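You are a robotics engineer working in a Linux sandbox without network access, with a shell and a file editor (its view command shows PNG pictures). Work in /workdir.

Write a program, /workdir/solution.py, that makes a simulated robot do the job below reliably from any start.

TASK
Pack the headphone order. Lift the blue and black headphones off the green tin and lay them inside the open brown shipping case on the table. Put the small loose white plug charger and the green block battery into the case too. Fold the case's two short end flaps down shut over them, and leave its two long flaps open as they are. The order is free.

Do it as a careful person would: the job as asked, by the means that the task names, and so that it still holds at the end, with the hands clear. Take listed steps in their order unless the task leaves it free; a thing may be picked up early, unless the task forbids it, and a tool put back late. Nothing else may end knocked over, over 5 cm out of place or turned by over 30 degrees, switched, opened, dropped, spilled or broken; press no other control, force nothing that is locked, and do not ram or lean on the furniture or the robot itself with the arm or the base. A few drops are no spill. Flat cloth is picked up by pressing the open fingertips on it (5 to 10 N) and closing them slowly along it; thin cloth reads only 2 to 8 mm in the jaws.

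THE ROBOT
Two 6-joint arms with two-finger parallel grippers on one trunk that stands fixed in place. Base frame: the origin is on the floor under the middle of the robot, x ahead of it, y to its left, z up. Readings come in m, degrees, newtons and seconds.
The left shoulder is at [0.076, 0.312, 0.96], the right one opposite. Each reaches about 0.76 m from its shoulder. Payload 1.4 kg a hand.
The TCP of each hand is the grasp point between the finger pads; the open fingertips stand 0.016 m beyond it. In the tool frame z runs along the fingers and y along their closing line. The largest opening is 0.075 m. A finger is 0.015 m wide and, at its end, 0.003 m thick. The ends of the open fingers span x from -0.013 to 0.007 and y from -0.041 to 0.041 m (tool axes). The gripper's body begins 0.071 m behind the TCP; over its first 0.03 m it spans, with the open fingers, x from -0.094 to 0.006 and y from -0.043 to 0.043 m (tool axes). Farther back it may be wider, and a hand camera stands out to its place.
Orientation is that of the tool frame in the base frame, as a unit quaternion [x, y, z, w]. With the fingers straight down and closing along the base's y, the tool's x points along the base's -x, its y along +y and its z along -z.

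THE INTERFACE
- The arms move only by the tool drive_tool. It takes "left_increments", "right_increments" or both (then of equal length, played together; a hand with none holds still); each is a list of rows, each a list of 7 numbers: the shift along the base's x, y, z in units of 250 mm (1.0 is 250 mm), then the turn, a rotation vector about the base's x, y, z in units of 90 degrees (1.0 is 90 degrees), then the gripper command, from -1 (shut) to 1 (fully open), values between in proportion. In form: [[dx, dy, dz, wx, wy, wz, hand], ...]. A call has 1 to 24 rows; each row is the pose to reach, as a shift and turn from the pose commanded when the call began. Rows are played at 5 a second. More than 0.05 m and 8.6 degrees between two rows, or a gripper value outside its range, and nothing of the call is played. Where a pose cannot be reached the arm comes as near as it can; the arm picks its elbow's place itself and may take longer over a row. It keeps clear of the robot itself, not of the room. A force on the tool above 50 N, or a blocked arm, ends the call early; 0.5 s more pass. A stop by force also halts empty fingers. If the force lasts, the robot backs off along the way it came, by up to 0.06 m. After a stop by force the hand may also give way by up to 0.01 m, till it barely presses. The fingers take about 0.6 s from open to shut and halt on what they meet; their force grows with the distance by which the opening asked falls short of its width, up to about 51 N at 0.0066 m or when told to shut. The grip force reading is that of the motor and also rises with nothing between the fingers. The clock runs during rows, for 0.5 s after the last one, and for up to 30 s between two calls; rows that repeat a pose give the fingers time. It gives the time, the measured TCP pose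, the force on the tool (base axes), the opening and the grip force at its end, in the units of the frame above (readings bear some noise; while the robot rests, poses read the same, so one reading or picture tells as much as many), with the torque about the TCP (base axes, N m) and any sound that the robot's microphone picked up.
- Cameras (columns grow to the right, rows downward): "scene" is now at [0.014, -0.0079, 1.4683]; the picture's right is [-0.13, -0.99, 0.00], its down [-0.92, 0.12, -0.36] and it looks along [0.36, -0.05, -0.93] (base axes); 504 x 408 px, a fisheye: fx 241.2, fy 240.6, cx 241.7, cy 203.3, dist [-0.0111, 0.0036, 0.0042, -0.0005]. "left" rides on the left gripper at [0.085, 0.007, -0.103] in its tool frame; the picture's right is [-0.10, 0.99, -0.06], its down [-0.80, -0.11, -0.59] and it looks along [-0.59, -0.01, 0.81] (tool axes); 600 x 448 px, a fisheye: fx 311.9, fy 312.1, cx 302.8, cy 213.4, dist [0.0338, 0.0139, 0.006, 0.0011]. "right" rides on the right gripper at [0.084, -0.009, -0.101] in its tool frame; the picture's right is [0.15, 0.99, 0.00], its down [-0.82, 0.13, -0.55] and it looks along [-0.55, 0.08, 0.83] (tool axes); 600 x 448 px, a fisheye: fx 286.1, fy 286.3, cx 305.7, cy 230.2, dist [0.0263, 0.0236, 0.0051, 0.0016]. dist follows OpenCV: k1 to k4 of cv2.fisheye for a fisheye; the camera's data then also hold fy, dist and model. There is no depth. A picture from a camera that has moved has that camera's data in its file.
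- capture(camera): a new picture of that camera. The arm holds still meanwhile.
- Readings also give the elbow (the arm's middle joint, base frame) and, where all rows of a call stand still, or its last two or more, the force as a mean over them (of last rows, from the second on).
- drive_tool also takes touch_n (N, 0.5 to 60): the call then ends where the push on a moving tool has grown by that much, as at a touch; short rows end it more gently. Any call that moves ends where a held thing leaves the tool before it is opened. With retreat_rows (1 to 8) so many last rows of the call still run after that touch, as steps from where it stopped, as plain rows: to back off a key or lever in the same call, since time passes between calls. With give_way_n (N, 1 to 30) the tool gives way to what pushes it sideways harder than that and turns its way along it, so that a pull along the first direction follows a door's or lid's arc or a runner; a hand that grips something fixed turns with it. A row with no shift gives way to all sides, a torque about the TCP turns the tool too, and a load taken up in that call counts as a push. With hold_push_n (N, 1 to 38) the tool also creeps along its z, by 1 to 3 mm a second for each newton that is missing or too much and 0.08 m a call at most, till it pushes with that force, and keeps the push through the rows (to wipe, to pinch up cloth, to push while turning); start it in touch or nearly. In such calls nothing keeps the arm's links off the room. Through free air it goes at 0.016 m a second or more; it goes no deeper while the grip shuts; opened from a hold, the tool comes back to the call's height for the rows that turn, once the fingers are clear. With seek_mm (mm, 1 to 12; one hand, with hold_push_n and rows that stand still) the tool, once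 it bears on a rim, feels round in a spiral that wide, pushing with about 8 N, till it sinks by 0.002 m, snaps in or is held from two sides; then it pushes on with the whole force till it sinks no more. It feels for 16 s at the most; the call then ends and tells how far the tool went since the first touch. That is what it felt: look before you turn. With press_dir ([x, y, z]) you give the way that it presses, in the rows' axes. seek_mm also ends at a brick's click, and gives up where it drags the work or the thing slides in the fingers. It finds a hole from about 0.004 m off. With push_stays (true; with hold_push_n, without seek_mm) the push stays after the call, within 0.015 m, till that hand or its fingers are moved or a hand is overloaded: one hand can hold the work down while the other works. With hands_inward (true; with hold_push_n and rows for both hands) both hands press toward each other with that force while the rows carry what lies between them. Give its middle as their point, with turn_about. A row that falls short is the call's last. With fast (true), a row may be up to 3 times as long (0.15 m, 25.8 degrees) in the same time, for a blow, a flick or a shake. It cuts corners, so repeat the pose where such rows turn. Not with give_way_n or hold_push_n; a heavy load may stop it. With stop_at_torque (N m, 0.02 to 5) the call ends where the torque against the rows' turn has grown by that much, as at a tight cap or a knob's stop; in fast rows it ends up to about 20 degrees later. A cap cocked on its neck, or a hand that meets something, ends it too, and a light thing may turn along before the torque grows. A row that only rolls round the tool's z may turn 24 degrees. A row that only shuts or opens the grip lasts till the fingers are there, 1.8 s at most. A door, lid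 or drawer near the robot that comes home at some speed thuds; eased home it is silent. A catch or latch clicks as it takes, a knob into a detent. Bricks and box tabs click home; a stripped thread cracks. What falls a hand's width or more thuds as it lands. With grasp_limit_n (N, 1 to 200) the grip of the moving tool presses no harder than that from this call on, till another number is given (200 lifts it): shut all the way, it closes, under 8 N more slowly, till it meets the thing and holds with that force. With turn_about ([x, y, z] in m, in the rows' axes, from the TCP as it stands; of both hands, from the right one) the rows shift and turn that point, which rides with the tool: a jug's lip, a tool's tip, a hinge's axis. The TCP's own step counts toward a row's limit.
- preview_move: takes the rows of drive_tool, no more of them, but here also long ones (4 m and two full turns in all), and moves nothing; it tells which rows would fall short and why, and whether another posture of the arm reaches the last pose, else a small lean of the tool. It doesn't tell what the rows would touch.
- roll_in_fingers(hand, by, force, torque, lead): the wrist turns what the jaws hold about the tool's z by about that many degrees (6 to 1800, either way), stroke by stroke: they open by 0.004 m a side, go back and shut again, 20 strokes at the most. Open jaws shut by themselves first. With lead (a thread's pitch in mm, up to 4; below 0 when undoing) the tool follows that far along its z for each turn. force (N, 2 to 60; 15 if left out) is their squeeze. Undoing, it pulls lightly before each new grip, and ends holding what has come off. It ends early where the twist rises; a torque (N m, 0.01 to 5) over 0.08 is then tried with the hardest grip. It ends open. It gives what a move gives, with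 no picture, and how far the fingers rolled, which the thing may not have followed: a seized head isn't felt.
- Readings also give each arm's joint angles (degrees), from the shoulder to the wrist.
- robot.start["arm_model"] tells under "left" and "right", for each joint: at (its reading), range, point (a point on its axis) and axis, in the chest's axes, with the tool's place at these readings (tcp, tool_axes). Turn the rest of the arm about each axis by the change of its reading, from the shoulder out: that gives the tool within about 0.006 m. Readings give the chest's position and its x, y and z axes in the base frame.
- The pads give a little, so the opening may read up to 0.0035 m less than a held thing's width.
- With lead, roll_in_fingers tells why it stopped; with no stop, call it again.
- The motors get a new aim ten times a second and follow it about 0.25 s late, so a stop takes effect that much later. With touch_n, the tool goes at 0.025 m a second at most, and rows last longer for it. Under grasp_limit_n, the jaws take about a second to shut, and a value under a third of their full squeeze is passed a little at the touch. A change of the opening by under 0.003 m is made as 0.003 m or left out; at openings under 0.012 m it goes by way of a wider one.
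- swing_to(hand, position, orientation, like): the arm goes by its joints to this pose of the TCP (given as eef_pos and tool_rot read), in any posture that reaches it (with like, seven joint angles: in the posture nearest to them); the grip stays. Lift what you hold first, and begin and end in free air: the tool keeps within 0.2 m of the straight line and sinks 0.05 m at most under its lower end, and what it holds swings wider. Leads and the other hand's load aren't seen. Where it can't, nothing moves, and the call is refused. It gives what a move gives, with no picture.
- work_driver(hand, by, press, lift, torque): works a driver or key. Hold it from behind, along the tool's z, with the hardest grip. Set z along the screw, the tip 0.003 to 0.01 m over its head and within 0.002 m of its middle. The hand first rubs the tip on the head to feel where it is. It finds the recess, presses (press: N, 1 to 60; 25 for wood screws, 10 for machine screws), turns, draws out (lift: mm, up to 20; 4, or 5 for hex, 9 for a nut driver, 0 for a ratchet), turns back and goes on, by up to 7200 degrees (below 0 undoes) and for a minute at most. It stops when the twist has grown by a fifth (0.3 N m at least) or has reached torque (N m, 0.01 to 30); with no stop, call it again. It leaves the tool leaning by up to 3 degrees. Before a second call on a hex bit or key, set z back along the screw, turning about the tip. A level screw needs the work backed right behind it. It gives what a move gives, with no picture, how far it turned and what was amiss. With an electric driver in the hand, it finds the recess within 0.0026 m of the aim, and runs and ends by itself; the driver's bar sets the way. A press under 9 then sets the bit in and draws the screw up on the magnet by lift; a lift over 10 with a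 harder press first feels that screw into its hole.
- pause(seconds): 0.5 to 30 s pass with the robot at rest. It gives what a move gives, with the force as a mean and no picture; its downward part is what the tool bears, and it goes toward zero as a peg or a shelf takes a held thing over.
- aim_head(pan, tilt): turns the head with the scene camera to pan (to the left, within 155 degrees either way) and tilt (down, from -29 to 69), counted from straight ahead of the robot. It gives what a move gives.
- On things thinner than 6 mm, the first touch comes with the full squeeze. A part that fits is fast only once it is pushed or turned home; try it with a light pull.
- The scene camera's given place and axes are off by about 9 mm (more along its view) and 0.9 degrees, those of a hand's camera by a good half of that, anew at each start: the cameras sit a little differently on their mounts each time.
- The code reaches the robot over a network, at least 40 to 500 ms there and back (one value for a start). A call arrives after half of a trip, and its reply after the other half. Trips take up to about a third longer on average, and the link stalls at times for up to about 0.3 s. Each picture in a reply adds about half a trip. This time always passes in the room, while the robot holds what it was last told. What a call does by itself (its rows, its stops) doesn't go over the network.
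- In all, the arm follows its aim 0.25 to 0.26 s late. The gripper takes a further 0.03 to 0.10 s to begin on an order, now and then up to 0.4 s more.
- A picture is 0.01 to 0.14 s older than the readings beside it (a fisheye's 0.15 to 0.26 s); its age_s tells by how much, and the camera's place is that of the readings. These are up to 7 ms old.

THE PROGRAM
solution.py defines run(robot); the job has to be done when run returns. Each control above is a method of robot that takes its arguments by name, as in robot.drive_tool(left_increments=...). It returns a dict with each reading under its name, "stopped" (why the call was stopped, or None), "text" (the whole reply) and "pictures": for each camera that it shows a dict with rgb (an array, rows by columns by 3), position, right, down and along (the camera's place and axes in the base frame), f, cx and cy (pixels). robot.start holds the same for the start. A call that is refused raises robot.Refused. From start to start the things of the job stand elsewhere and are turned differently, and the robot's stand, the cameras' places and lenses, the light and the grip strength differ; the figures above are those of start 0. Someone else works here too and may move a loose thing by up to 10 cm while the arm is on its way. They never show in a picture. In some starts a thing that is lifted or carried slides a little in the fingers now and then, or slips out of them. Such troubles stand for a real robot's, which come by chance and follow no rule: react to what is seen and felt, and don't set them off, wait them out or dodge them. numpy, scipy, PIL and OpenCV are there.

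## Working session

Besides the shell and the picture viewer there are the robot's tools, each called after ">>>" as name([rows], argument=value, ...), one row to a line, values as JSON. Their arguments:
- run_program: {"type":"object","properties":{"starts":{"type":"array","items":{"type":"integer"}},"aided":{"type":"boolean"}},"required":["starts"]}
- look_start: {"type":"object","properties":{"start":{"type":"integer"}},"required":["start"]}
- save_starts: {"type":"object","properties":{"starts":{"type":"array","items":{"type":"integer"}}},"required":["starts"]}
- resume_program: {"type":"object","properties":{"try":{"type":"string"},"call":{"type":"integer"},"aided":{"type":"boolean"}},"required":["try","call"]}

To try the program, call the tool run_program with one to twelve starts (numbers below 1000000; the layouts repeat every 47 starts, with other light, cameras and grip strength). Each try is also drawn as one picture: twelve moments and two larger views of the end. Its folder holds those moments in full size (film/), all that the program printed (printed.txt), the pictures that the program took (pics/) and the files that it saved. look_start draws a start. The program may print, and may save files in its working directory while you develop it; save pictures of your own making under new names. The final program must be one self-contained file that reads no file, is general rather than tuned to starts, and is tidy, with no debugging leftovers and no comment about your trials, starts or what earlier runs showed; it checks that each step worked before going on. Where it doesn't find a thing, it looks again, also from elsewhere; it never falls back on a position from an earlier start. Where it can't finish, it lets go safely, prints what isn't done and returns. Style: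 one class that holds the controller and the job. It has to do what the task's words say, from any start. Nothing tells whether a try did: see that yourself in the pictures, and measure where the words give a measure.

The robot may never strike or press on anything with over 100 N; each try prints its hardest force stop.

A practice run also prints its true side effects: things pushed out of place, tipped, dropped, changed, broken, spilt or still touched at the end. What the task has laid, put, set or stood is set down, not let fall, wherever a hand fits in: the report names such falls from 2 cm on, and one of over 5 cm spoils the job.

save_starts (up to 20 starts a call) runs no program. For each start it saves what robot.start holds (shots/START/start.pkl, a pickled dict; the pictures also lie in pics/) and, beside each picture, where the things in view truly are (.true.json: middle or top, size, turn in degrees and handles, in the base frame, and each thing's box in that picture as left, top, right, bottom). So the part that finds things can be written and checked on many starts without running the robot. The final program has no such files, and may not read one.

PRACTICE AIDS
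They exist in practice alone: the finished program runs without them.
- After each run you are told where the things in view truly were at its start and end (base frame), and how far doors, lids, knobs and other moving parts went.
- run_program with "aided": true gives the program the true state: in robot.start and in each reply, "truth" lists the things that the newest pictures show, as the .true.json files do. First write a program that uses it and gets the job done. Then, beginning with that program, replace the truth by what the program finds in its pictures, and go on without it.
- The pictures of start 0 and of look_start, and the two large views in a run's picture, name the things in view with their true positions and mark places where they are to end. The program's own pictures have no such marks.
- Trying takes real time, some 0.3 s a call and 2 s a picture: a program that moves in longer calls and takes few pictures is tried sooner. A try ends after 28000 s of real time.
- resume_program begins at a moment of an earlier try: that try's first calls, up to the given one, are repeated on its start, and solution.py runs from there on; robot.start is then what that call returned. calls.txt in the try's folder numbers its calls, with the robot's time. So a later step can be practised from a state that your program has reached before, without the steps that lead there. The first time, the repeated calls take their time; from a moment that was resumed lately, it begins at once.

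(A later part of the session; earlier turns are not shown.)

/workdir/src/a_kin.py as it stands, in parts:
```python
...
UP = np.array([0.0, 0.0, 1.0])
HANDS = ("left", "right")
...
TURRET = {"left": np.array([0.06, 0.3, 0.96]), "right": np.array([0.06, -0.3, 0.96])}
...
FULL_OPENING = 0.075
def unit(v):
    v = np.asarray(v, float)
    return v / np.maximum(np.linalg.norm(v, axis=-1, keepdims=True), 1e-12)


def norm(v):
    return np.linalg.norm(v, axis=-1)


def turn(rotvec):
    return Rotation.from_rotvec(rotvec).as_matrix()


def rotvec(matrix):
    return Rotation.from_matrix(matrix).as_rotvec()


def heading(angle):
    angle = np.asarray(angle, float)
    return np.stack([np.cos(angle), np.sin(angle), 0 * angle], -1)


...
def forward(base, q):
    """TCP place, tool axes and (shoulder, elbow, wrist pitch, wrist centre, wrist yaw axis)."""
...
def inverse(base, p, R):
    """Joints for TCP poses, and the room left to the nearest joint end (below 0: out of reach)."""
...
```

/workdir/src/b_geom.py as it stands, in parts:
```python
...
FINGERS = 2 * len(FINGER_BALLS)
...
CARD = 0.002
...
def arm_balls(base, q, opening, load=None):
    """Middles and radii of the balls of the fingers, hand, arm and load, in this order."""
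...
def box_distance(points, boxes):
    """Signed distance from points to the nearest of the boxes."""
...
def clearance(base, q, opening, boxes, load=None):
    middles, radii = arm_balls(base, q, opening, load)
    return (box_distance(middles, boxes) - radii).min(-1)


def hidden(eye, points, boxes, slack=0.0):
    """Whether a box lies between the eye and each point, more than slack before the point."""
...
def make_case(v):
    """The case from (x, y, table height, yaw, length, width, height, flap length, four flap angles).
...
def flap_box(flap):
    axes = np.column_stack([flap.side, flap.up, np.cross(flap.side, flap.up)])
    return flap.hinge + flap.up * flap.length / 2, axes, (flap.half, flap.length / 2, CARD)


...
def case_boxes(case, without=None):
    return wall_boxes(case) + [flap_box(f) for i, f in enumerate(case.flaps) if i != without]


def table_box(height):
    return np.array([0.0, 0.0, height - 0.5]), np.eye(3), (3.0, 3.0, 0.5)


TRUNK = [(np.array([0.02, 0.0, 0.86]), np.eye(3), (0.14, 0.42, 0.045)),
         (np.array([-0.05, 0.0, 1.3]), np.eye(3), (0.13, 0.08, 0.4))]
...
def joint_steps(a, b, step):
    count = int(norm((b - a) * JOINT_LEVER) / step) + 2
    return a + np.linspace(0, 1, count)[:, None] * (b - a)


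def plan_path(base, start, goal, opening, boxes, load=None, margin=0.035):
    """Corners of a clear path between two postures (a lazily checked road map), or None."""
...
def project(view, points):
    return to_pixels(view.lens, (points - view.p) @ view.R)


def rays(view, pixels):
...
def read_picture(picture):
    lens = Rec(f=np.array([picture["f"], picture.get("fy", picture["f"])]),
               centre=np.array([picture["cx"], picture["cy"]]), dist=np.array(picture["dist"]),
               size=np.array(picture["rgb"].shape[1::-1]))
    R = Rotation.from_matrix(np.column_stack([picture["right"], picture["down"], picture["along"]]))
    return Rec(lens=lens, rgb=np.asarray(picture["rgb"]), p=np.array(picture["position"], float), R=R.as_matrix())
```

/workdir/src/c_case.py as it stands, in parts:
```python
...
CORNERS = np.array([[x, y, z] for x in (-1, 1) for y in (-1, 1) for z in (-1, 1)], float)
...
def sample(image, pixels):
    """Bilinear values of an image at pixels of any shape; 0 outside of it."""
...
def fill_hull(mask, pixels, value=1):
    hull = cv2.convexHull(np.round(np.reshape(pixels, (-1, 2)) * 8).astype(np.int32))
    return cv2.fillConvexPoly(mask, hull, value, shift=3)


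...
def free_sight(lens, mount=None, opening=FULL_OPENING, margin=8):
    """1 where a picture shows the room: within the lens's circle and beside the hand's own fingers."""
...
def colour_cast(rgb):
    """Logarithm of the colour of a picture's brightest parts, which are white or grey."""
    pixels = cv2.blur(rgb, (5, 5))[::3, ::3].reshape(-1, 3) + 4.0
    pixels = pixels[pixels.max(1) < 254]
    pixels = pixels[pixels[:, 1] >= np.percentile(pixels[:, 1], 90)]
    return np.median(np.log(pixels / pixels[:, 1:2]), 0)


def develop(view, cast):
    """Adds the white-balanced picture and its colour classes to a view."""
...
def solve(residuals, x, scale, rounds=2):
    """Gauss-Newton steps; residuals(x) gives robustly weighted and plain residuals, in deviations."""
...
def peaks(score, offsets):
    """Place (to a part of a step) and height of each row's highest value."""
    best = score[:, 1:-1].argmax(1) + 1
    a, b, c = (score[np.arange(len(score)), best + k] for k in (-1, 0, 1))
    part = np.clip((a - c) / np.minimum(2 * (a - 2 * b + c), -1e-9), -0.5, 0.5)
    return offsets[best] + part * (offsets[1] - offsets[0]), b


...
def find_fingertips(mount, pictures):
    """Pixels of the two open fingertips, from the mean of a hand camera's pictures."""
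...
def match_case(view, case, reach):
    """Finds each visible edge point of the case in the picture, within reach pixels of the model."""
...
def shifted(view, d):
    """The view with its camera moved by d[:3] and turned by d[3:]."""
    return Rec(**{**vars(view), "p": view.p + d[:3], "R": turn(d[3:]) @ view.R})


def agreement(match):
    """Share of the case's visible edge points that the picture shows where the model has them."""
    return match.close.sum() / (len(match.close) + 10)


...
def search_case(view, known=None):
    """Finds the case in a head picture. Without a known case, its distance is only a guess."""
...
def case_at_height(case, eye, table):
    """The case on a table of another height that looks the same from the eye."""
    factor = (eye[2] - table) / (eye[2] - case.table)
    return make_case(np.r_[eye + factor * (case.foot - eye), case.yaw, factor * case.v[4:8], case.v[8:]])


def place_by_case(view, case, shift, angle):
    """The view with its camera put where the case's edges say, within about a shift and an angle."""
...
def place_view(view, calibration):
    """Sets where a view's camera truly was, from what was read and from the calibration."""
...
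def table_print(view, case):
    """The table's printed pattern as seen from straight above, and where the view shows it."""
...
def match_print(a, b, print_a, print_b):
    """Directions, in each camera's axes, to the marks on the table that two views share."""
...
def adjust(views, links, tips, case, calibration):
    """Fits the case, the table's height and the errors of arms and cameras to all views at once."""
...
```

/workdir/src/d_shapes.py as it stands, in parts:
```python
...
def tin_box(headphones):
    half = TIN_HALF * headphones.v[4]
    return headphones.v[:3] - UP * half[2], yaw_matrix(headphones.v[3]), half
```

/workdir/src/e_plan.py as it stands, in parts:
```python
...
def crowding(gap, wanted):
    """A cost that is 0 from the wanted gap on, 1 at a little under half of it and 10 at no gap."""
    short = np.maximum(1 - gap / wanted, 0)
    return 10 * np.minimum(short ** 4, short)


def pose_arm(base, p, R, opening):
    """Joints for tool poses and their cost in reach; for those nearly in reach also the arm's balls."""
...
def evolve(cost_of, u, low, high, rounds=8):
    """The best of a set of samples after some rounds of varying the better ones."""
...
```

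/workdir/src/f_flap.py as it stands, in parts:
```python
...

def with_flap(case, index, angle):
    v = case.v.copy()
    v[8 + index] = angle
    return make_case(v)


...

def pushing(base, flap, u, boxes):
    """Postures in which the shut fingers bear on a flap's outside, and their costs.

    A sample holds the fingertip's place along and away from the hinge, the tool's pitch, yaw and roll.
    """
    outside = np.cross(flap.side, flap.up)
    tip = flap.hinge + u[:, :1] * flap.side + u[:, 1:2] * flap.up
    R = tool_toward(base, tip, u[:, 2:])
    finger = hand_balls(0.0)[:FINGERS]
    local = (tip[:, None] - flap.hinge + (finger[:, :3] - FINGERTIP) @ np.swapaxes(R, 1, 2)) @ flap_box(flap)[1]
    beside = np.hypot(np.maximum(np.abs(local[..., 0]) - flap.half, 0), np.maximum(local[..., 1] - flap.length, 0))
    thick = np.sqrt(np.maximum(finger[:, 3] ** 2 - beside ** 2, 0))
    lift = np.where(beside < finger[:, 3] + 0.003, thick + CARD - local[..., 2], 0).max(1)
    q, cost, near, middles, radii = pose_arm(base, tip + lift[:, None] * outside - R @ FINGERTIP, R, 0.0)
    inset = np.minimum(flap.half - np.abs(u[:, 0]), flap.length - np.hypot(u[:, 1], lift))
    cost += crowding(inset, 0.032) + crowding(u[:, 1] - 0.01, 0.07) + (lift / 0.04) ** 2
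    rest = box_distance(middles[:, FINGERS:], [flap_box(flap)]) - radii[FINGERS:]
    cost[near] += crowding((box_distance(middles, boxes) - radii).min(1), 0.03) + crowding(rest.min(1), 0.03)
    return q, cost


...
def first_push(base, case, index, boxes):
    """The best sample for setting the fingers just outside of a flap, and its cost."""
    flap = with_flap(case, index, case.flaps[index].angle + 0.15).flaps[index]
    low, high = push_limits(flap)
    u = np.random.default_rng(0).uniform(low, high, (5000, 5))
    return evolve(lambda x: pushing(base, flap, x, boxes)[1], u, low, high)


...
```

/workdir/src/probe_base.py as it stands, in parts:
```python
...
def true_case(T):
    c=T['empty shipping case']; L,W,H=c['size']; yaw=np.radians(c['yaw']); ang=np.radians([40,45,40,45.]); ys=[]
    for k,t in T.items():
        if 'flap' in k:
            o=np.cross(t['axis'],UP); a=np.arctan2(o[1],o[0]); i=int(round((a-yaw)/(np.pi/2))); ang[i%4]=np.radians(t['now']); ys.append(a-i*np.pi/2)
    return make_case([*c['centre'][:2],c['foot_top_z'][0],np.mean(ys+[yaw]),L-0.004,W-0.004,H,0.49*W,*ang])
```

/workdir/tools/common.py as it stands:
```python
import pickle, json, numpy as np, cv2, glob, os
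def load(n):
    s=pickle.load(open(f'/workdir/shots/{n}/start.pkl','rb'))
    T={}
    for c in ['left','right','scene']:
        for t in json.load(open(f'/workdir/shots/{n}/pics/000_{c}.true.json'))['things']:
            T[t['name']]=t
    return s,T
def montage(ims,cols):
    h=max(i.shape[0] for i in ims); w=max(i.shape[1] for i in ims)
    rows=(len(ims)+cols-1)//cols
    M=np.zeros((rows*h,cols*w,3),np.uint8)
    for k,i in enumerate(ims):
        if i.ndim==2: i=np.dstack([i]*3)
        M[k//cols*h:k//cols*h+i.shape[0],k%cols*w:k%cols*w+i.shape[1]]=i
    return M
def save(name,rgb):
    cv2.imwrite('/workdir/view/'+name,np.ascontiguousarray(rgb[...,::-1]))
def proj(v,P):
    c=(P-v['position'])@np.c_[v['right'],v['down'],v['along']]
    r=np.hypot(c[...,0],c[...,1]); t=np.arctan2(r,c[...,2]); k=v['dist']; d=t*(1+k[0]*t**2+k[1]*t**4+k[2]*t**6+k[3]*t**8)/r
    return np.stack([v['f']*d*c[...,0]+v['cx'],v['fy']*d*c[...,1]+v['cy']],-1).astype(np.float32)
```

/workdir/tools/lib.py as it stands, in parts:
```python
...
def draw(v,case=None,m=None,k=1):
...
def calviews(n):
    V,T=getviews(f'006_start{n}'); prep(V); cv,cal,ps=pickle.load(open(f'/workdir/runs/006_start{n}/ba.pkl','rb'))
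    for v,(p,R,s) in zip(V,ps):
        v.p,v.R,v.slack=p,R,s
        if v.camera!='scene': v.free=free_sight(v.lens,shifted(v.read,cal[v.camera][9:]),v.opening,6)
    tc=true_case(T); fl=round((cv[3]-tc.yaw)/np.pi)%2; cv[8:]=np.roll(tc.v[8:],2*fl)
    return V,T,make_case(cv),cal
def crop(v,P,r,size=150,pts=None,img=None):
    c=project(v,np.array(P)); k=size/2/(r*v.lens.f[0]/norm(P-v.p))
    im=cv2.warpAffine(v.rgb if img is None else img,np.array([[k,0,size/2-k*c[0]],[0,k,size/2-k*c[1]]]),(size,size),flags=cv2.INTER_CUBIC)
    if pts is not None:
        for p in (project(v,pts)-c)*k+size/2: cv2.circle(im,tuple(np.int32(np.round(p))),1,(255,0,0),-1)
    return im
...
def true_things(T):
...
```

```bash
cd /workdir && cat >> src/f_flap.py <<'E'


def towing(base, cases, index, u, boxes):
    """Postures that hold a short flap while the case goes through some places, and their worst cost.

    A sample holds the grip's place along and away from the hinge, the tool's turn in the flap's
    plane, which way round the hand is, and the flap's last angle.
    """
    postures, worst = [], 0
    for part, case in zip(np.linspace(0, 1, len(cases)), cases):
        flap = case.flaps[index]
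        swing = turn(part * (u[:, 4:] - flap.angle) * flap.side)
        y = np.where(u[:, 3:4] < 0, -1, 1) * np.cross(flap.side, flap.up)
        z = np.sin(u[:, 2:3]) * flap.side - np.cos(u[:, 2:3]) * flap.up
        p = flap.hinge + (swing @ (u[:, :1] * flap.side + u[:, 1:2] * flap.up)[..., None])[..., 0]
        q, cost, near, middles, radii = pose_arm(base, p, swing @ np.stack([np.cross(y, z), y, z], -1), TOW_OPENING)
        rest = box_distance(flap.hinge + (middles[:, FINGERS:] - flap.hinge) @ swing[near], [flap_box(flap)])
        cost[near] += crowding((box_distance(middles, boxes + case_boxes(case, index)) - radii).min(1), 0.03)
        cost[near] += crowding((rest - radii[FINGERS:]).min(1), 0.03)
        postures.append(q)
        worst = np.maximum(worst, cost)
    inset = np.minimum(flap.half - np.abs(u[:, 0]), flap.length - u[:, 1])
    effort = 0.3 * (u[:, 4] - flap.angle) ** 2 + 0.3 * (u[:, 0] / flap.half) ** 2
    return np.stack(postures, 1), worst + crowding(inset, 0.045) + effort


TOW_OPENING = 0.045


def case_track(case, goal, count):
    """The case at even steps on its way to a goal (x, y, table height, yaw)."""
    return [make_case(np.r_[v, case.v[4:]]) for v in np.linspace(case.v[:4], goal, count)]


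def plan_tow(base, case, index, goal, boxes):
    flap = case.flaps[index]
    low, high = np.array([[-flap.half, 0.03, -1.9, -1, -0.2], [flap.half, flap.length, 1.9, 1, 0.9]])
    u = np.random.default_rng(0).uniform(low, high, (3000, 5))
    best, cost = evolve(lambda x: towing(base, case_track(case, goal, 3), index, x, boxes)[1], u, low, high, 5)
    return Rec(way=towing(base, case_track(case, goal, 12), index, best[None], boxes)[0][0], cost=cost, angle=best[4], u=best)


# ---------------------------------------------------------------- ways out of tight places
WITHDRAW_SHIFTS = np.array([[x, y, z] for x in (-12, -4, 0, 4, 12) for y in (-12, -4, 0, 4, 12) for z in (3, 12)]) / 1e3
WITHDRAW_TURNS = np.vstack([np.zeros(3), np.eye(3), -np.eye(3), CORNERS[::2] * [1, 1, 0]]) * 0.05


def withdraw(base, q, opening, boxes, load=None, height=0.0):
    """Postures from a tight place out into free air, with all of the hand and its load above a height."""
    shifts = np.repeat(WITHDRAW_SHIFTS, len(WITHDRAW_TURNS), 0)
    turns = np.tile(WITHDRAW_TURNS, (len(WITHDRAW_SHIFTS), 1))
    effort = 0.25 * norm(shifts[:, :2]) - 0.3 * shifts[:, 2] + 0.015 * norm(turns)
    way, gaps = [q], [clearance(base, q, opening, boxes, load)]
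    for _ in range(30):
        p, R, _ = forward(base, way[-1])
        q, room = inverse(base, p + shifts, turn(turns) @ R)
        usable = np.flatnonzero(room >= min(room.max(), 0))
        middles, radii = arm_balls(base, q[usable], opening, load)
        gap = box_distance(middles, boxes) - radii
        pressure = 0.008 * np.log(np.exp(-gap / 0.008).sum(1) + np.exp(-5))
        best = np.argmin(pressure + effort[usable])
        way.append(q[usable[best]])
        gaps.append(gap[best].min())
        if gaps[-1] > 0.04 and (middles[best, :, 2] - radii).min() > height:
            break
    return np.array(way), np.array(gaps)
E
cat > tools/t_tow.py <<'E'
from lib import *
for n in map(int,sys.argv[1:]):
    s,T=load(n); case=true_case(T); th=true_things(T); tin=tin_box(th['headphones']); o=f'{n:2d}'; t0=time.time()
    i=max((0,2),key=lambda i:case.flaps[i].hinge[0]); o+=' %3d'%np.degrees(case.flaps[i].angle); env=TRUNK+[tin,table_box(case.table+0.03)]
    print(o)
    for d in (0.0,0.035,0.07):
      o='   %.3f'%d
      for a in (-45,-22,0,22,45):
        g=np.r_[case.foot-d*case.flaps[i].out,case.yaw+np.radians(a)]; c=case_track(case,g,2)[1]
        ps={h:first_push(TURRET[h],c,i,case_boxes(c,i)+env)[1] for h in HANDS}; h=min(ps,key=ps.get)
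        tw={h:plan_tow(TURRET[h],case,2-i,g,env) for h in HANDS}; k=min(tw,key=lambda h:tw[h].cost)
        pts=np.vstack([f.wall+np.linspace(-1,1,20)[:,None]*f.corner*f.side for f in c.flaps])+0.02*UP
        o+=' | %3d %s %4.1f tow %s %4.1f tin %3d'%(a,h[0],ps[h],k[0],tw[k].cost,1000*box_distance(pts,[tin]).min())
      print(o,flush=True)
E
cd tools && (python t_tow.py 0 5 9 12 18 > /tmp/a.txt & python t_tow.py 21 23 30 42 44 > /tmp/b.txt; wait; cat /tmp/a.txt /tmp/b.txt)
```

```text
 0  57
   0.000 | -45 r  0.0 tow l  0.1 tin  39 | -22 r  0.1 tow l  0.0 tin  32 |   0 r  8.0 tow l  0.0 tin  69 |  22 l  3.9 tow l  0.0 tin  98 |  45 l  0.1 tow r  0.0 tin  54
   0.035 | -45 r  0.0 tow l  0.1 tin  25 | -22 r  0.1 tow l  0.0 tin  27 |   0 r  3.6 tow l  0.0 tin  69 |  22 l  0.6 tow l  0.0 tin  85 |  45 l  0.1 tow r  0.0 tin  40
   0.070 | -45 r  0.0 tow r  0.0 tin  12 | -22 r  0.1 tow l  0.0 tin  40 |   0 r  0.8 tow l  0.0 tin  69 |  22 l  0.2 tow l  0.0 tin  71 |  45 l  0.1 tow l  0.0 tin  27
 5  33
   0.000 | -45 r  0.5 tow r  0.0 tin  47 | -22 r 13.7 tow r  0.0 tin  87 |   0 l  7.6 tow r  0.0 tin  74 |  22 l  0.0 tow r  0.0 tin  32 |  45 l  0.0 tow r  0.0 tin  17
   0.035 | -45 r  0.2 tow r  0.0 tin  72 | -22 r 12.2 tow r  0.0 tin 100 |   0 l  3.6 tow r  0.0 tin  79 |  22 l  0.0 tow r  0.0 tin  36 |  45 l  0.0 tow r  0.0 tin  40
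   0.070 | -45 r  0.2 tow r  0.0 tin  96 | -22 r 14.0 tow r  0.0 tin 114 |   0 l  0.4 tow r  0.0 tin  84 |  22 l  0.0 tow r  0.0 tin  41 |  45 l  0.0 tow r  0.0 tin  64
 9  55
   0.000 | -45 r  0.0 tow l  0.0 tin  59 | -22 r  0.4 tow l  0.0 tin 113 |   0 l 25.2 tow l  0.0 tin 133 |  22 l  7.0 tow l  0.0 tin 102 |  45 l  0.2 tow l  0.0 tin  60
   0.035 | -45 r  0.0 tow l  0.0 tin  78 | -22 r  0.1 tow l  0.0 tin 126 |   0 r 21.9 tow l  0.0 tin 133 |  22 l  4.0 tow l  0.0 tin  94 |  45 l  0.1 tow l  0.0 tin  56
   0.070 | -45 r  0.0 tow l  0.0 tin 103 | -22 r  0.0 tow l  0.0 tin 139 |   0 r  8.0 tow l  0.0 tin 133 |  22 l  3.7 tow l  0.0 tin  87 |  45 l  0.1 tow l  0.0 tin  71
12  35
   0.000 | -45 r  0.0 tow l  0.1 tin  18 | -22 r  1.4 tow l  0.0 tin  65 |   0 l 13.4 tow l  0.0 tin  53 |  22 l  0.6 tow l  0.0 tin   9 |  45 l  0.1 tow l  0.0 tin   7
   0.035 | -45 r  0.0 tow l  0.1 tin  30 | -22 r  0.2 tow l  0.0 tin  78 |   0 l 12.5 tow l  0.0 tin  54 |  22 l  0.2 tow l  0.0 tin  19 |  45 l  0.1 tow l  0.0 tin  17
   0.070 | -45 r  0.0 tow l  0.1 tin  54 | -22 r  0.1 tow l  0.0 tin  91 |   0 l  5.4 tow l  0.0 tin  58 |  22 l  0.2 tow l  0.0 tin  28 |  45 l  0.1 tow l  0.0 tin  26
18  54
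   0.000 | -45 r  0.1 tow l  0.0 tin 104 | -22 r  0.1 tow l  0.0 tin 144 |   0 r  5.7 tow r  0.0 tin 153 |  22 l  0.5 tow r  0.0 tin 117 |  45 l  0.0 tow l  0.0 tin  92
   0.035 | -45 r  0.1 tow l  0.0 tin 115 | -22 r  0.1 tow l  0.0 tin 155 |   0 r  2.2 tow r  0.0 tin 153 |  22 l  0.1 tow r  0.0 tin 110 |  45 l  0.0 tow l  0.0 tin 103
   0.070 | -45 r  0.1 tow l  0.0 tin 125 | -22 r  0.1 tow l  0.0 tin 167 |   0 r  0.4 tow r  0.0 tin 153 |  22 l  0.1 tow r  0.0 tin 114 |  45 l  0.0 tow l  0.0 tin 114
21  14
   0.000 | -45 r  0.2 tow l  0.0 tin 106 | -22 r  5.2 tow l  0.0 tin 151 |   0 l  7.3 tow l  0.0 tin 137 |  22 l  0.1 tow r  0.0 tin 103 |  45 l  0.0 tow r  0.0 tin  96
   0.035 | -45 r  0.1 tow l  0.0 tin 124 | -22 r  2.8 tow l  0.0 tin 165 |   0 l  2.8 tow l  0.0 tin 143 |  22 l  0.0 tow r  0.0 tin 110 |  45 l  0.0 tow r  0.0 tin 104
   0.070 | -45 r  0.1 tow l  0.0 tin 148 | -22 r  1.6 tow l  0.0 tin 178 |   0 l  1.1 tow r  0.0 tin 150 |  22 l  0.0 tow r  0.0 tin 117 |  45 l  0.0 tow r  0.0 tin 121
23  49
   0.000 | -45 r  0.0 tow r  0.0 tin  68 | -22 r  0.1 tow l  0.0 tin 101 |   0 r 10.5 tow l  0.0 tin 130 |  22 l  3.6 tow l  0.0 tin  86 |  45 l  0.1 tow r  0.0 tin  67
   0.035 | -45 r  0.0 tow r  0.0 tin  70 | -22 r  0.1 tow l  0.0 tin 114 |   0 r  4.4 tow l  0.0 tin 130 |  22 l  0.4 tow l  0.0 tin  87 |  45 l  0.0 tow r  0.0 tin  68
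   0.070 | -45 r  0.0 tow r  0.0 tin  84 | -22 r  0.1 tow r  0.0 tin 127 |   0 r  0.7 tow r  0.0 tin 131 |  22 l  0.1 tow l  0.0 tin  88 |  45 l  0.0 tow r  0.0 tin  69
30  19
   0.000 | -45 r  0.0 tow l  0.3 tin  46 | -22 r  0.2 tow l  0.1 tin 102 |   0 l 25.5 tow l  0.1 tin 125 |  22 l  6.5 tow l  0.1 tin  79 |  45 l  0.2 tow l  0.3 tin  46
   0.035 | -45 r  0.0 tow l  0.3 tin  66 | -22 r  0.1 tow l  0.1 tin 115 |   0 r 16.5 tow l  0.1 tin 125 |  22 l  3.3 tow l  0.1 tin  76 |  45 l  0.2 tow l  0.3 tin  44
   0.070 | -45 r  0.0 tow l  0.3 tin  91 | -22 r  0.0 tow l  0.1 tin 128 |   0 r 12.9 tow l  0.1 tin 125 |  22 l  1.8 tow l  0.1 tin  74 |  45 l  0.3 tow l  0.3 tin  57
42  29
   0.000 | -45 r  0.1 tow l  0.0 tin 120 | -22 r  2.2 tow r  0.0 tin 166 |   0 l  7.0 tow r  0.0 tin 184 |  22 l  0.0 tow r  0.0 tin 138 |  45 l  0.0 tow r  0.1 tin 117
   0.035 | -45 r  0.1 tow l  0.0 tin 130 | -22 r  0.5 tow r  0.0 tin 179 |   0 l  1.2 tow r  0.0 tin 184 |  22 l  0.0 tow r  0.0 tin 139 |  45 l  0.0 tow r  0.1 tin 119
   0.070 | -45 r  0.1 tow l  0.0 tin 148 | -22 r  0.2 tow r  0.0 tin 192 |   0 l  0.2 tow r  0.0 tin 186 |  22 l  0.0 tow r  0.0 tin 141 |  45 l  0.0 tow r  0.1 tin 128
44  14
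   0.000 | -45 r  0.0 tow l  0.0 tin  95 | -22 r  0.0 tow l  0.0 tin 130 |   0 r  4.0 tow l  0.0 tin 171 |  22 l  6.3 tow l  0.0 tin 164 |  45 l  0.2 tow l  0.0 tin 111
   0.035 | -45 r  0.0 tow l  0.0 tin  92 | -22 r  0.0 tow l  0.0 tin 143 |   0 r  0.8 tow l  0.0 tin 171 |  22 l  3.3 tow l  0.0 tin 152 |  45 l  0.2 tow l  0.0 tin  99
   0.070 | -45 r  0.0 tow l  0.0 tin 101 | -22 r  0.0 tow l  0.0 tin 156 |   0 r  0.2 tow l  0.0 tin 171 |  22 l  1.6 tow l  0.0 tin 140 |  45 l  0.2 tow l  0.0 tin  92
```

```bash
cd /workdir && cat > src/k_control.py <<'E'


# ---------------------------------------------------------------- the robot and the job
PARK = {"left": np.radians([75, -35, 85, 82, 0, 0]), "right": np.radians([-75, -35, 85, 82, 0, 0])}
FAST, STEADY, SLOW = 0.04, 0.022, 0.009


class Setback(Exception):
    """A step did not go as planned."""


class Packer:
    def __init__(self, robot):
        self.robot, self.state = robot, robot.start
        self.rng = np.random.default_rng(0)
        self.aim = {hand: self.read_pose(hand) for hand in HANDS}
        self.trim = {hand: np.zeros(3) for hand in HANDS}
        self.grip = dict.fromkeys(HANDS, FULL_OPENING)
        self.load = dict.fromkeys(HANDS)
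        self.calibration = {"scene": np.zeros(6), "left": np.zeros(15), "right": np.zeros(15)}
        self.casts = {camera: [colour_cast(p["rgb"])] for camera, p in robot.start["pictures"].items()}
        self.mounts = {hand: self.mount_of(hand, read_picture(robot.start["pictures"][hand])) for hand in HANDS}
        self.case, self.things, self.fixtures = None, {}, []

    # ------------------------------------------------------------ moving
    def read_pose(self, hand):
        return np.array(self.state[hand + "_eef_pos"]), Rotation.from_quat(self.state[hand + "_tool_rot"]).as_matrix()

    def opening(self, hand):
        return self.state[hand + "_opening"]

    def base(self, hand):
        return TURRET[hand] + self.calibration[hand][6:9]

    def posture(self, hand):
        return inverse(TURRET[hand], *self.read_pose(hand))[0] + self.calibration[hand][:6]

    def as_read(self, hand, postures):
        """The tool poses that the robot reads in these true postures."""
        return forward(TURRET[hand], postures - self.calibration[hand][:6])[:2]

    def play(self, hand, places, axes, **options):
        for first in range(0, len(places), 24):
            p, R = places[first:first + 24], axes[first:first + 24]
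            shifts, turns = p - self.aim[hand][0], rotvec(R @ self.aim[hand][1].T)
            rows = np.c_[shifts / 0.25, turns / (np.pi / 2), np.full(len(p), 2 * self.grip[hand] / FULL_OPENING - 1)]
            self.state = self.robot.drive_tool(**{hand + "_increments": rows.tolist()}, **options)
            self.aim[hand] = p[-1], R[-1]
            if self.state["stopped"] or norm(self.read_pose(hand)[0] - p[-1]) > 0.035:
                self.aim[hand], self.trim[hand] = self.read_pose(hand), np.zeros(3)
                raise Setback(f"the {hand} arm stopped short: {self.state['stopped']}")

    def follow(self, hand, postures, speed):
        """Moves through postures, by at most speed metres a row."""
        corners = np.vstack([self.posture(hand), postures])
        path = np.vstack([joint_steps(a, b, 0.002) for a, b in zip(corners, corners[1:])])
        p, R = self.as_read(hand, path)
        turns = norm(rotvec(R[1:] @ np.swapaxes(R[:-1], 1, 2))) / min(5 * speed, 0.115)
        rows = np.r_[0, np.cumsum(np.maximum(norm(np.diff(p, axis=0)) / speed, turns))]
        marks = np.r_[min(0.4, rows[-1]), np.linspace(0, rows[-1], int(rows[-1]) + 2)[1:]]
        chosen = np.minimum(np.searchsorted(rows, marks), len(path) - 1)
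        self.play(hand, p[chosen] + self.trim[hand], R[chosen])

    def settle(self, hand, posture):
        """Takes up what the soft joints have left of the way to a posture in free air."""
        p, R = self.as_read(hand, posture[None])
        for _ in range(2):
            error = p[0] - self.read_pose(hand)[0]
            if norm(error) < 0.0025:
                break
            self.trim[hand] = np.clip(self.trim[hand] + 0.8 * error, -0.015, 0.015)
            self.play(hand, p + self.trim[hand], R)

    def set_grip(self, hand, opening, force=30):
        self.grip[hand] = opening
        p, R = self.aim[hand]
        self.play(hand, np.array([p] * 3), np.array([R] * 3), grasp_limit_n=force)

    def obstacles(self, without=None):
        """Boxes round the trunk and round what is known to stand on the table, but for the case."""
        return TRUNK + self.fixtures + [b for name, t in self.things.items() if name != without for b in t.boxes]

    def airspace(self):
        return self.obstacles() + case_boxes(self.case) + [table_box(self.case.table + 0.06)]

    def travel(self, hand, goal):
        """Moves through free air, high over the table."""
        way = plan_path(self.base(hand), self.posture(hand), goal, self.opening(hand), self.airspace(), self.load[hand])
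        if way is None:
            raise Setback(f"there is no free way for the {hand} arm")
        self.follow(hand, way[1:], FAST if self.load[hand] is None else STEADY)

    def way_out(self, hand, posture, opening, load=None, without=None):
        boxes = self.obstacles(without) + case_boxes(self.case) + [table_box(self.case.table)]
        tcp = forward(self.base(hand), posture)[0]
        height = self.case.rim + 0.03 if within(self.case, tcp) else self.case.table + 0.10
        return withdraw(self.base(hand), posture, opening, boxes, load, height)

    def back_off(self, hand):
        if clearance(self.base(hand), self.posture(hand), self.opening(hand), self.airspace(), self.load[hand]) < 0.025:
            self.follow(hand, self.way_out(hand, self.posture(hand), self.opening(hand), self.load[hand])[0], SLOW)

    def park(self, hand):
        if np.abs(self.posture(hand) - PARK[hand]).max() > 0.2:
            self.back_off(hand)
            self.travel(hand, PARK[hand])

    def use(self, hand):
        """Gets the other arm out of this one's way."""
        self.park(HANDS[hand == "left"])

    def rise(self, hand):
        """Lifts a hand straight up, tilting it as far as its reach asks for, and parks it."""
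        p, R = self.read_pose(hand)
        tilts = turn(np.outer(np.linspace(0, 1.3, 100), heading(self.posture(hand)[0] - np.pi / 2))) @ R
        way = []
        for height in np.arange(p[2] + 0.015, 1.15, 0.015):
            q, room = inverse(TURRET[hand], np.r_[p[:2], height], tilts)
            way.append(q[np.argmax(np.minimum(room, 0))])
        self.follow(hand, way + [PARK[hand]], STEADY)

    # ------------------------------------------------------------ seeing
    def mount_of(self, hand, view):
        p, R = self.read_pose(hand)
        return Rec(lens=view.lens, p=(view.p - p) @ R, R=R.T @ view.R)

    def photograph(self, camera):
        self.state = self.robot.pause(seconds=0.5)
        view = read_picture(self.robot.capture(camera=camera)["pictures"][camera])
        self.casts[camera].append(colour_cast(view.rgb))
        casts = np.array(self.casts[camera])
        warmth = casts[:, 0] - casts[:, 2]
        develop(view, np.median(casts[warmth < warmth.min() + 0.12], 0))
        view.camera, view.slack = camera, np.zeros(6)
        if camera == "scene":
            view.read, view.free = Rec(p=view.p, R=view.R), free_sight(view.lens)
        else:
            view.read, view.q = self.mounts[camera], inverse(TURRET[camera], *self.read_pose(camera))[0]
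            view.free = free_sight(view.lens, shifted(view.read, self.calibration[camera][9:]), self.opening(camera), 10)
        return place_view(view, self.calibration)

    def overview(self, pan=0, tilt=52):
        self.state = self.robot.aim_head(pan=pan, tilt=tilt)
        return self.photograph("scene")

    def viewpoints(self, hand, target):
        """Postures in free air that have a target in the hand camera's picture, and the camera's poses."""
        base, mount = self.base(hand), self.mounts[hand]
        q = np.radians(self.rng.uniform([-35, -35, 25, -20, -45, -110], [35, 80, 150, 84, 45, 110], (30000, 6)))
        q[:, 0] += np.arctan2(*(target - base)[1::-1])
        p, R, _ = forward(base, q)
        eye, axes = p + R @ mount.p, R @ mount.R
        aimed = (unit(target - eye) * (axes @ unit([0, -0.15, 1]))).sum(1) > np.cos(0.3)
        near = norm((p - base)[:, :2]) < max(norm((target - base)[:2]) + 0.03, 0.4)
        index = np.flatnonzero(aimed & near & (p[:, 1] * np.sign(base[1]) > -0.2))
        index = index[clearance(base, q[index], FULL_OPENING, self.airspace()) > 0.04]
        return q[index], eye[index], axes[index]

    def look_at(self, hand, target, distance, past=(), unlike=()):
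        """A hand's picture of a target, from about a distance, past some boxes and unlike some views."""
        self.use(hand)
        q, eye, _ = self.viewpoints(hand, target)
        if not len(q):
            raise Setback(f"the {hand} hand's camera cannot be aimed there")
        cost = 10 * np.abs(norm(target - eye) - distance) + 2 * unit(target - eye)[:, 2]
        cost += 3 * hidden(eye[:, None], target + CORNERS * [0.035, 0.035, 0.005], past).mean(1)
        for view in unlike:
            cost += 1.5 * np.exp(-(norm(unit(target - eye) - unit(target - view.p)) / 0.4) ** 2)
        self.travel(hand, q[cost.argmin()])
        return self.photograph(hand)

    def survey(self):
        """Finds the case and the table's height, and calibrates the arms and cameras on them."""
        for pan, tilt in ((0, 52), (20, 45), (-20, 45), (0, 62)):
            scene = self.overview(pan, tilt)
            case, quality = search_case(scene)
            if quality > 0.6:
                break
        else:
            raise Setback("the case is not to be seen")
        self.case = case_at_height(case, scene.p, 0.85)
        scene.match = match_case(scene, case, 3)
        views, tips = [scene], {}
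        for hand in HANDS:
            for distance in (0.55, 0.42, 0.35):
                view = self.look_at(hand, self.case.foot + 0.06 * UP, distance, unlike=views[-1:])
                pictures = [self.robot.start["pictures"][hand]["rgb"]] + [v.rgb for v in views + [view] if v.camera == hand]
                tips[hand] = view.read, find_fingertips(view.read, pictures)
                cases = [case_at_height(case, scene.p, z) for z in (0.70, 0.76, 0.82)] if len(views) == 1 else [self.case]
                placed = [(place_by_case(view, c, 0.03, 0.07), c) for c in cases]
                best, self.case = max(placed, key=lambda o: agreement(match_case(*o, 3)) - norm(o[0].p - view.p))
                view.match = match_case(best, self.case, 3)
                views.append(view)
                self.case, self.calibration = adjust(views, [], tips, self.case, self.calibration)
                self.case = scan_flaps(views, self.case)
                for seen in views:
                    seen.match = match_case(seen, self.case, 3)
        prints = [table_print(view, self.case) for view in views]
        links = [(a, b, *match_print(a, b, prints[i], prints[k]))
                 for i, a in enumerate(views) for k, b in enumerate(views[:i])]
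        for _ in range(2):
            self.case, self.calibration = adjust(views, links, tips, self.case, self.calibration)
        return views
E
cat >> src/c_case.py <<'E'


def with_flap(case, index, angle):
    v = case.v.copy()
    v[8 + index] = angle
    return make_case(v)


def within(case, points, margin=0.0):
    """Whether points lie over the case's floor, by a margin."""
    return (np.abs((points - case.foot) @ case.axes)[..., :2] < case.size[:2] / 2 - margin).all(-1)


def flap_evidence(view, case, index):
    """How well a picture bears out a flap's three free edges and the brown of its face."""
    flap, match = case.flaps[index], match_case(view, case, 3)
    own = match.seen // 12 - 7 * index
    edges = np.where(match.close, 1.0, -0.5)[(own >= 0) & (own < 3)].sum()
    face = flap.hinge + np.outer(np.linspace(-0.8, 0.8, 9), flap.half * flap.side) + 0.85 * flap.length * flap.up
    pixels = project(view, face)
    return edges - 2 * (sample(view.free, pixels) * (sample(view.brown, pixels) < 0.2)).sum()


def scan_flaps(views, case):
    """The case with each short flap at the angle, of all that it can have, that suits the views best."""
    for index in (0, 2):
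        for angles in (np.radians(np.arange(-90, 62, 4)), np.radians(np.arange(-3, 4))):
            angles = angles + (case.flaps[index].angle if len(angles) < 10 else 0)
            scores = [sum(flap_evidence(v, with_flap(case, index, a), index) for v in views) for a in angles]
            case = with_flap(case, index, angles[np.argmax(ndimage.gaussian_filter1d(scores, 0.7))])
    return case
E
python - <<'E'
s=open('/workdir/src/f_flap.py').read()
a=s.index('def with_flap'); b=s.index('def pushing')
s=s[:a]+s[b:]
open('/workdir/src/f_flap.py','w').write(s)
E
cat > tools/t_scan.py <<'E'
from lib import *
for n in range(12):
    V,T,case,cal=calviews(n); c0=with_flap(with_flap(case,0,0.6),2,0.6); t0=time.time()
    cv=[v for v in V if v.tag=='case']
    print(n,np.degrees(case.v[[8,10]]).round(),[np.degrees((scan_flaps(vs,c0).v-case.v)[[8,10]]).round() for vs in (V[:1],V[:1]+cv[:1],V[:1]+cv)],'%.1f'%(time.time()-t0))
E
cd tools && python t_scan.py
```

```text
0 [57. 18.] [array([-10.,   2.]), array([ -4., -98.]), array([-1., -0.])] 2.3
1 [38. 42.] [array([-3.,  2.]), array([0., 3.]), array([ 0., -0.])] 2.2
2 [12. 52.] [array([-2., -1.]), array([ 1., -1.]), array([-89.,  -2.])] 2.3
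3 [23. 33.] [array([ 1., -2.]), array([ 0., -2.]), array([ 0., -1.])] 2.1
4 [43. 39.] [array([ 0., -2.]), array([0., 0.]), array([-1.,  0.])] 2.2
5 [34. 54.] [array([-2.,  0.]), array([-2.,  0.]), array([-2.,  0.])] 2.2
6 [48. 10.] [array([-1.,  1.]), array([ 1., -1.]), array([ 1., -1.])] 2.2
7 [34. 59.] [array([-123.,   -4.]), array([-1.,  2.]), array([1., 2.])] 2.1
8 [54. 44.] [array([0., 1.]), array([0., 1.]), array([0., 1.])] 2.3
9 [30. 55.] [array([-120.,   -4.]), array([-0., -4.]), array([-0.,  0.])] 2.2
10 [22. 34.] [array([-3.,  0.]), array([1., 0.]), array([-0., -1.])] 2.2
11 [15. 52.] [array([-108.,    1.]), array([ 2., -1.]), array([ 2., -1.])] 2.3
```

```bash
cd /workdir/tools && cat > t_scan2.py <<'E'
from lib import *
ims=[]
for n,i in ((2,0),(0,2),(7,0),(9,0),(11,0)):
    V,T,case,cal=calviews(n); cv=[v for v in V if v.tag=='case']
    vs=V[:1]+(cv if n==2 else cv[:1] if n==0 else [])
    print(n,np.degrees(case.flaps[i].angle))
    for v in vs:
        print(' '.join('%3d'%flap_evidence(v,with_flap(case,i,a),i) for a in np.radians(np.arange(-90,62,4))))
        w=Rec(**vars(v)); ims.append(crop(v,case.foot+0.1*UP,0.27,380,img=draw(v,case,match_case(v,case,3))))
save('a.png',montage(ims,4))
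E
python t_scan2.py
```

```text
2 11.7
 18  19  12  13   9   7   7   4   1   3   4   7   0  -3   0   3   6   9  16   7   3   3  15  19  13  34  19  -2   8  -1   7   4  -3 -19 -24 -22 -28 -27
-16 -18  -7   3   7  12  12  12   9   7   7   3   6   4   7  -1   1   1   7   1   3  16  15  12   2   2  12 -27 -34 -34 -34 -34 -32 -33 -32 -32 -30 -29
  0  -5   7  10   8   5   5   7   7  11  10  10  13  10   7   5  16   9   7  14  -1   2   2  -5   3  10  10  -6 -12 -14 -17 -17 -19 -19 -21 -21 -21 -21
  3   6   5   4  12   9   9   7   7  -3  -3  -4   3   5   1   2  13  17  15   9  -2  -6  -9  -7  -3   6  -7  -9 -23 -22 -22 -22 -22 -20 -19 -19 -19 -19
 -4   3  13  12  15   8   5   7   7   4   3   3   1   1   2   2   5   5   3   3   3  -1  -6  -9  -1  17  12 -16 -19 -21 -19 -20 -22 -21 -20 -18 -16 -18
 -4  -2   8   4   1   2   5   7   8   6   0   3   7   4   7   2   5  -6   1   1  -2  -2  -1   0   0  -1   0  -1  -1  -1  -1  -1  -1  -1  -1  -1  -1   0
  1   7  10  14   5   4   5   8   7   6   9   9   8   8   2   6  -5  -3  -2  -1   0   0   0   0   0   0   0   0   0   0   0   0   0   0   0   0   0   0
0 18.100000000000005
 24  25  25  27  22  24  25  21  21  22  21  16  13  12   4   7   6   1   3   4   3   3   6  12  18  15  16  33  28  13   4  14   8  13  13  17  16 -16
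  2  -4   5   6   6   4   7   1  -4   3  -3  -2  -7  -2  -5   2  -1  -2   0   1   4   5   5  -2  -2  -2  -1   1   0   0   0   0   0   0   0   0   0   0
7 33.5
 28  27  19  16  16  16   9  10   9   4   7   4   9  10  10   6   9  12   9  12  10  12   6   9  19  19  24  14   8   1  22  31  18 -16 -22 -25 -27 -27
9 30.100000000000005
 21  15  10   7   6   7   0   1  -1  -9 -10  -9 -13 -13  -9  -4  -3   3   3  -1  -3  -3  -4  -1  -3   4   3  12   9   1  19   2  -4  -3 -10  -6   0 -11
11 14.999999999999998
 36  34  21  19  34  36  19  34  31  28  25  12   4  19  18   7   7   7  10  15  16  13  16  18  21  36  34  34  36  28  21  19  18  15  15  12  12  25
```

View /workdir/view/a.png

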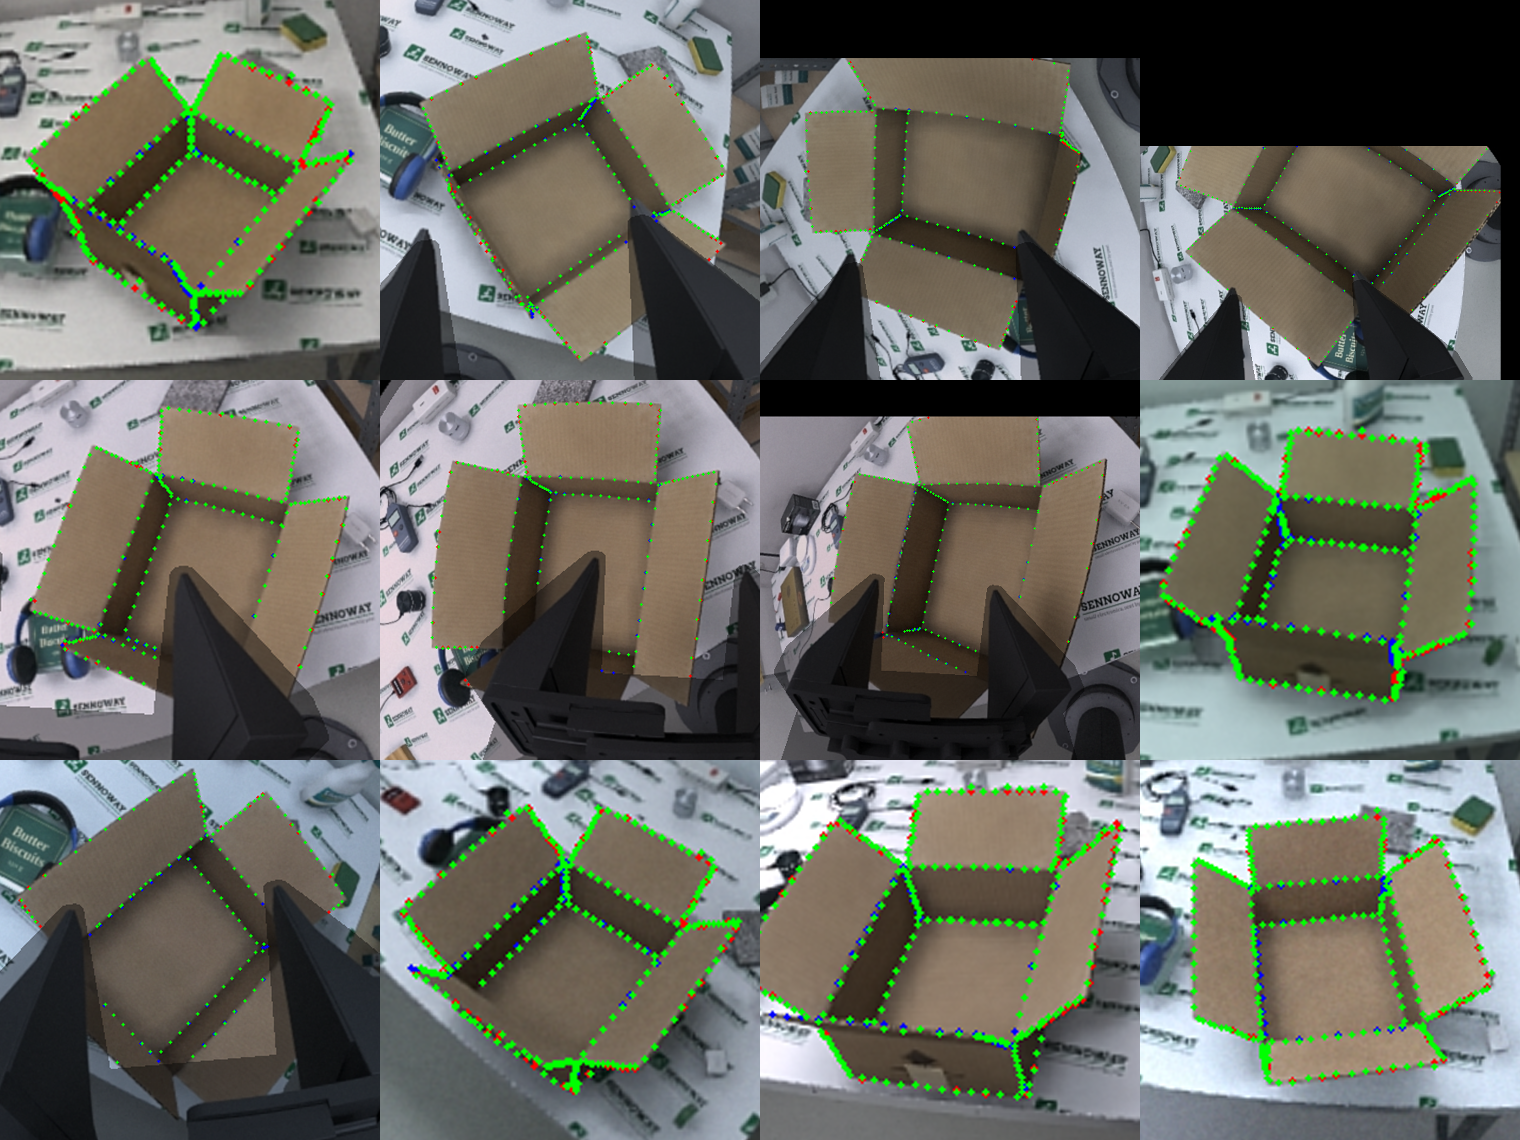

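```bash
cd /workdir && python - <<'E'
s=open('src/c_case.py').read()
s=s[:s.index('def flap_evidence')]+'''def sheet_depth(eye, ray, box):
    """How far along each ray a thin box is met; infinite where it is missed."""
    middle, axes, half = box
    origin, direction, thin = (eye - middle) @ axes, ray @ axes, np.argmin(half)
    depth = -origin[thin] / (direction[:, thin] + 1e-12)
    return np.where((np.abs(origin + depth[:, None] * direction) <= half).all(1) & (depth > 0), depth, np.inf)


def flap_misfits(view, case, index, angles):
    """For each angle of a flap, how badly the picture parts into evenly shaded brown faces and background."""
    flaps = [with_flap(case, index, angle).flaps[index] for angle in angles]
    sweep = np.array([f.hinge + 1.2 * (side * f.half * f.side + part * f.length * f.up)
                      for f in flaps for side in (-1, 0, 1) for part in (-0.3, 1)])
    region = fill_hull(np.zeros(view.free.shape, np.uint8), project(view, sweep)) * view.free
    rows, cols = np.nonzero(region)
    chosen = np.random.default_rng(0).permutation(len(rows))[:8000]
    rows, cols = rows[chosen], cols[chosen]
    ray, brown, shade = rays(view, np.c_[cols, rows]), view.brown[rows, cols], np.log(view.grey[rows, cols])
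    floor = case.foot, case.axes, np.r_[case.size[:2] / 2, CARD]
    depths = np.array([np.full(len(ray), 9.0)] + [sheet_depth(view.p, ray, b) for b in case_boxes(case, index) + [floor]])
    terms, misfits = np.c_[cols / 100, rows / 100, np.ones(len(ray))], []
    for flap in flaps:
        on_flap = sheet_depth(view.p, ray, flap_box(flap)) < depths.min(0)
        faces = np.where(on_flap, len(depths), depths.argmin(0))
        misfit = brown[faces == 0].sum() + (1 - brown[on_flap]).sum()
        for face in range(1, len(depths) + 1):
            A, b, weight = terms[faces == face], shade[faces == face], brown[faces == face]
            plane = np.linalg.solve((A.T * weight) @ A + np.diag([2.0, 2.0, 1e-6]), (A.T * weight) @ b)
            misfit += weight @ np.minimum(np.abs(A @ plane - b) / 0.25, 1)
        misfits.append(misfit)
    return np.array(misfits)


def scan_flaps(views, case, lowest=-90):
    """The case with each short flap at the angle, from the lowest in degrees on, that suits the views best."""
    angles = np.radians(np.arange(lowest - 3, 66, 3))
    for index in (0, 2):
        misfits = sum(flap_misfits(view, case, index, angles) for view in views)
        case = with_flap(case, index, peaks(-misfits[None], angles)[0][0])
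    return case
'''
open('src/c_case.py','w').write(s)
E
cd tools && python t_scan.py
```

```text
0 [57. 18.] [array([1., 0.]), array([-1.,  0.]), array([-1.,  0.])] 1.4
1 [38. 42.] [array([-0.,  0.]), array([1., 0.]), array([ 1., -0.])] 1.4
2 [12. 52.] [array([-0., -1.]), array([-0., -2.]), array([-0., -0.])] 1.3
3 [23. 33.] [array([0., 0.]), array([0., 0.]), array([0., 0.])] 1.4
4 [43. 39.] [array([4., 0.]), array([1., 0.]), array([1., 0.])] 1.4
5 [34. 54.] [array([0., 0.]), array([0., 0.]), array([-0.,  1.])] 1.4
6 [48. 10.] [array([ 1., -1.]), array([ 1., -0.]), array([ 1., -0.])] 1.3
7 [34. 59.] [array([-0.,  1.]), array([ 0., -0.]), array([ 1., -0.])] 1.3
8 [54. 44.] [array([0., 1.]), array([1., 1.]), array([0., 1.])] 1.2
9 [30. 55.] [array([-0.,  3.]), array([0., 2.]), array([0., 1.])] 1.4
10 [22. 34.] [array([-1.,  0.]), array([-0., -0.]), array([1., 0.])] 1.3
11 [15. 52.] [array([0., 0.]), array([0., 1.]), array([1., 1.])] 1.3
```

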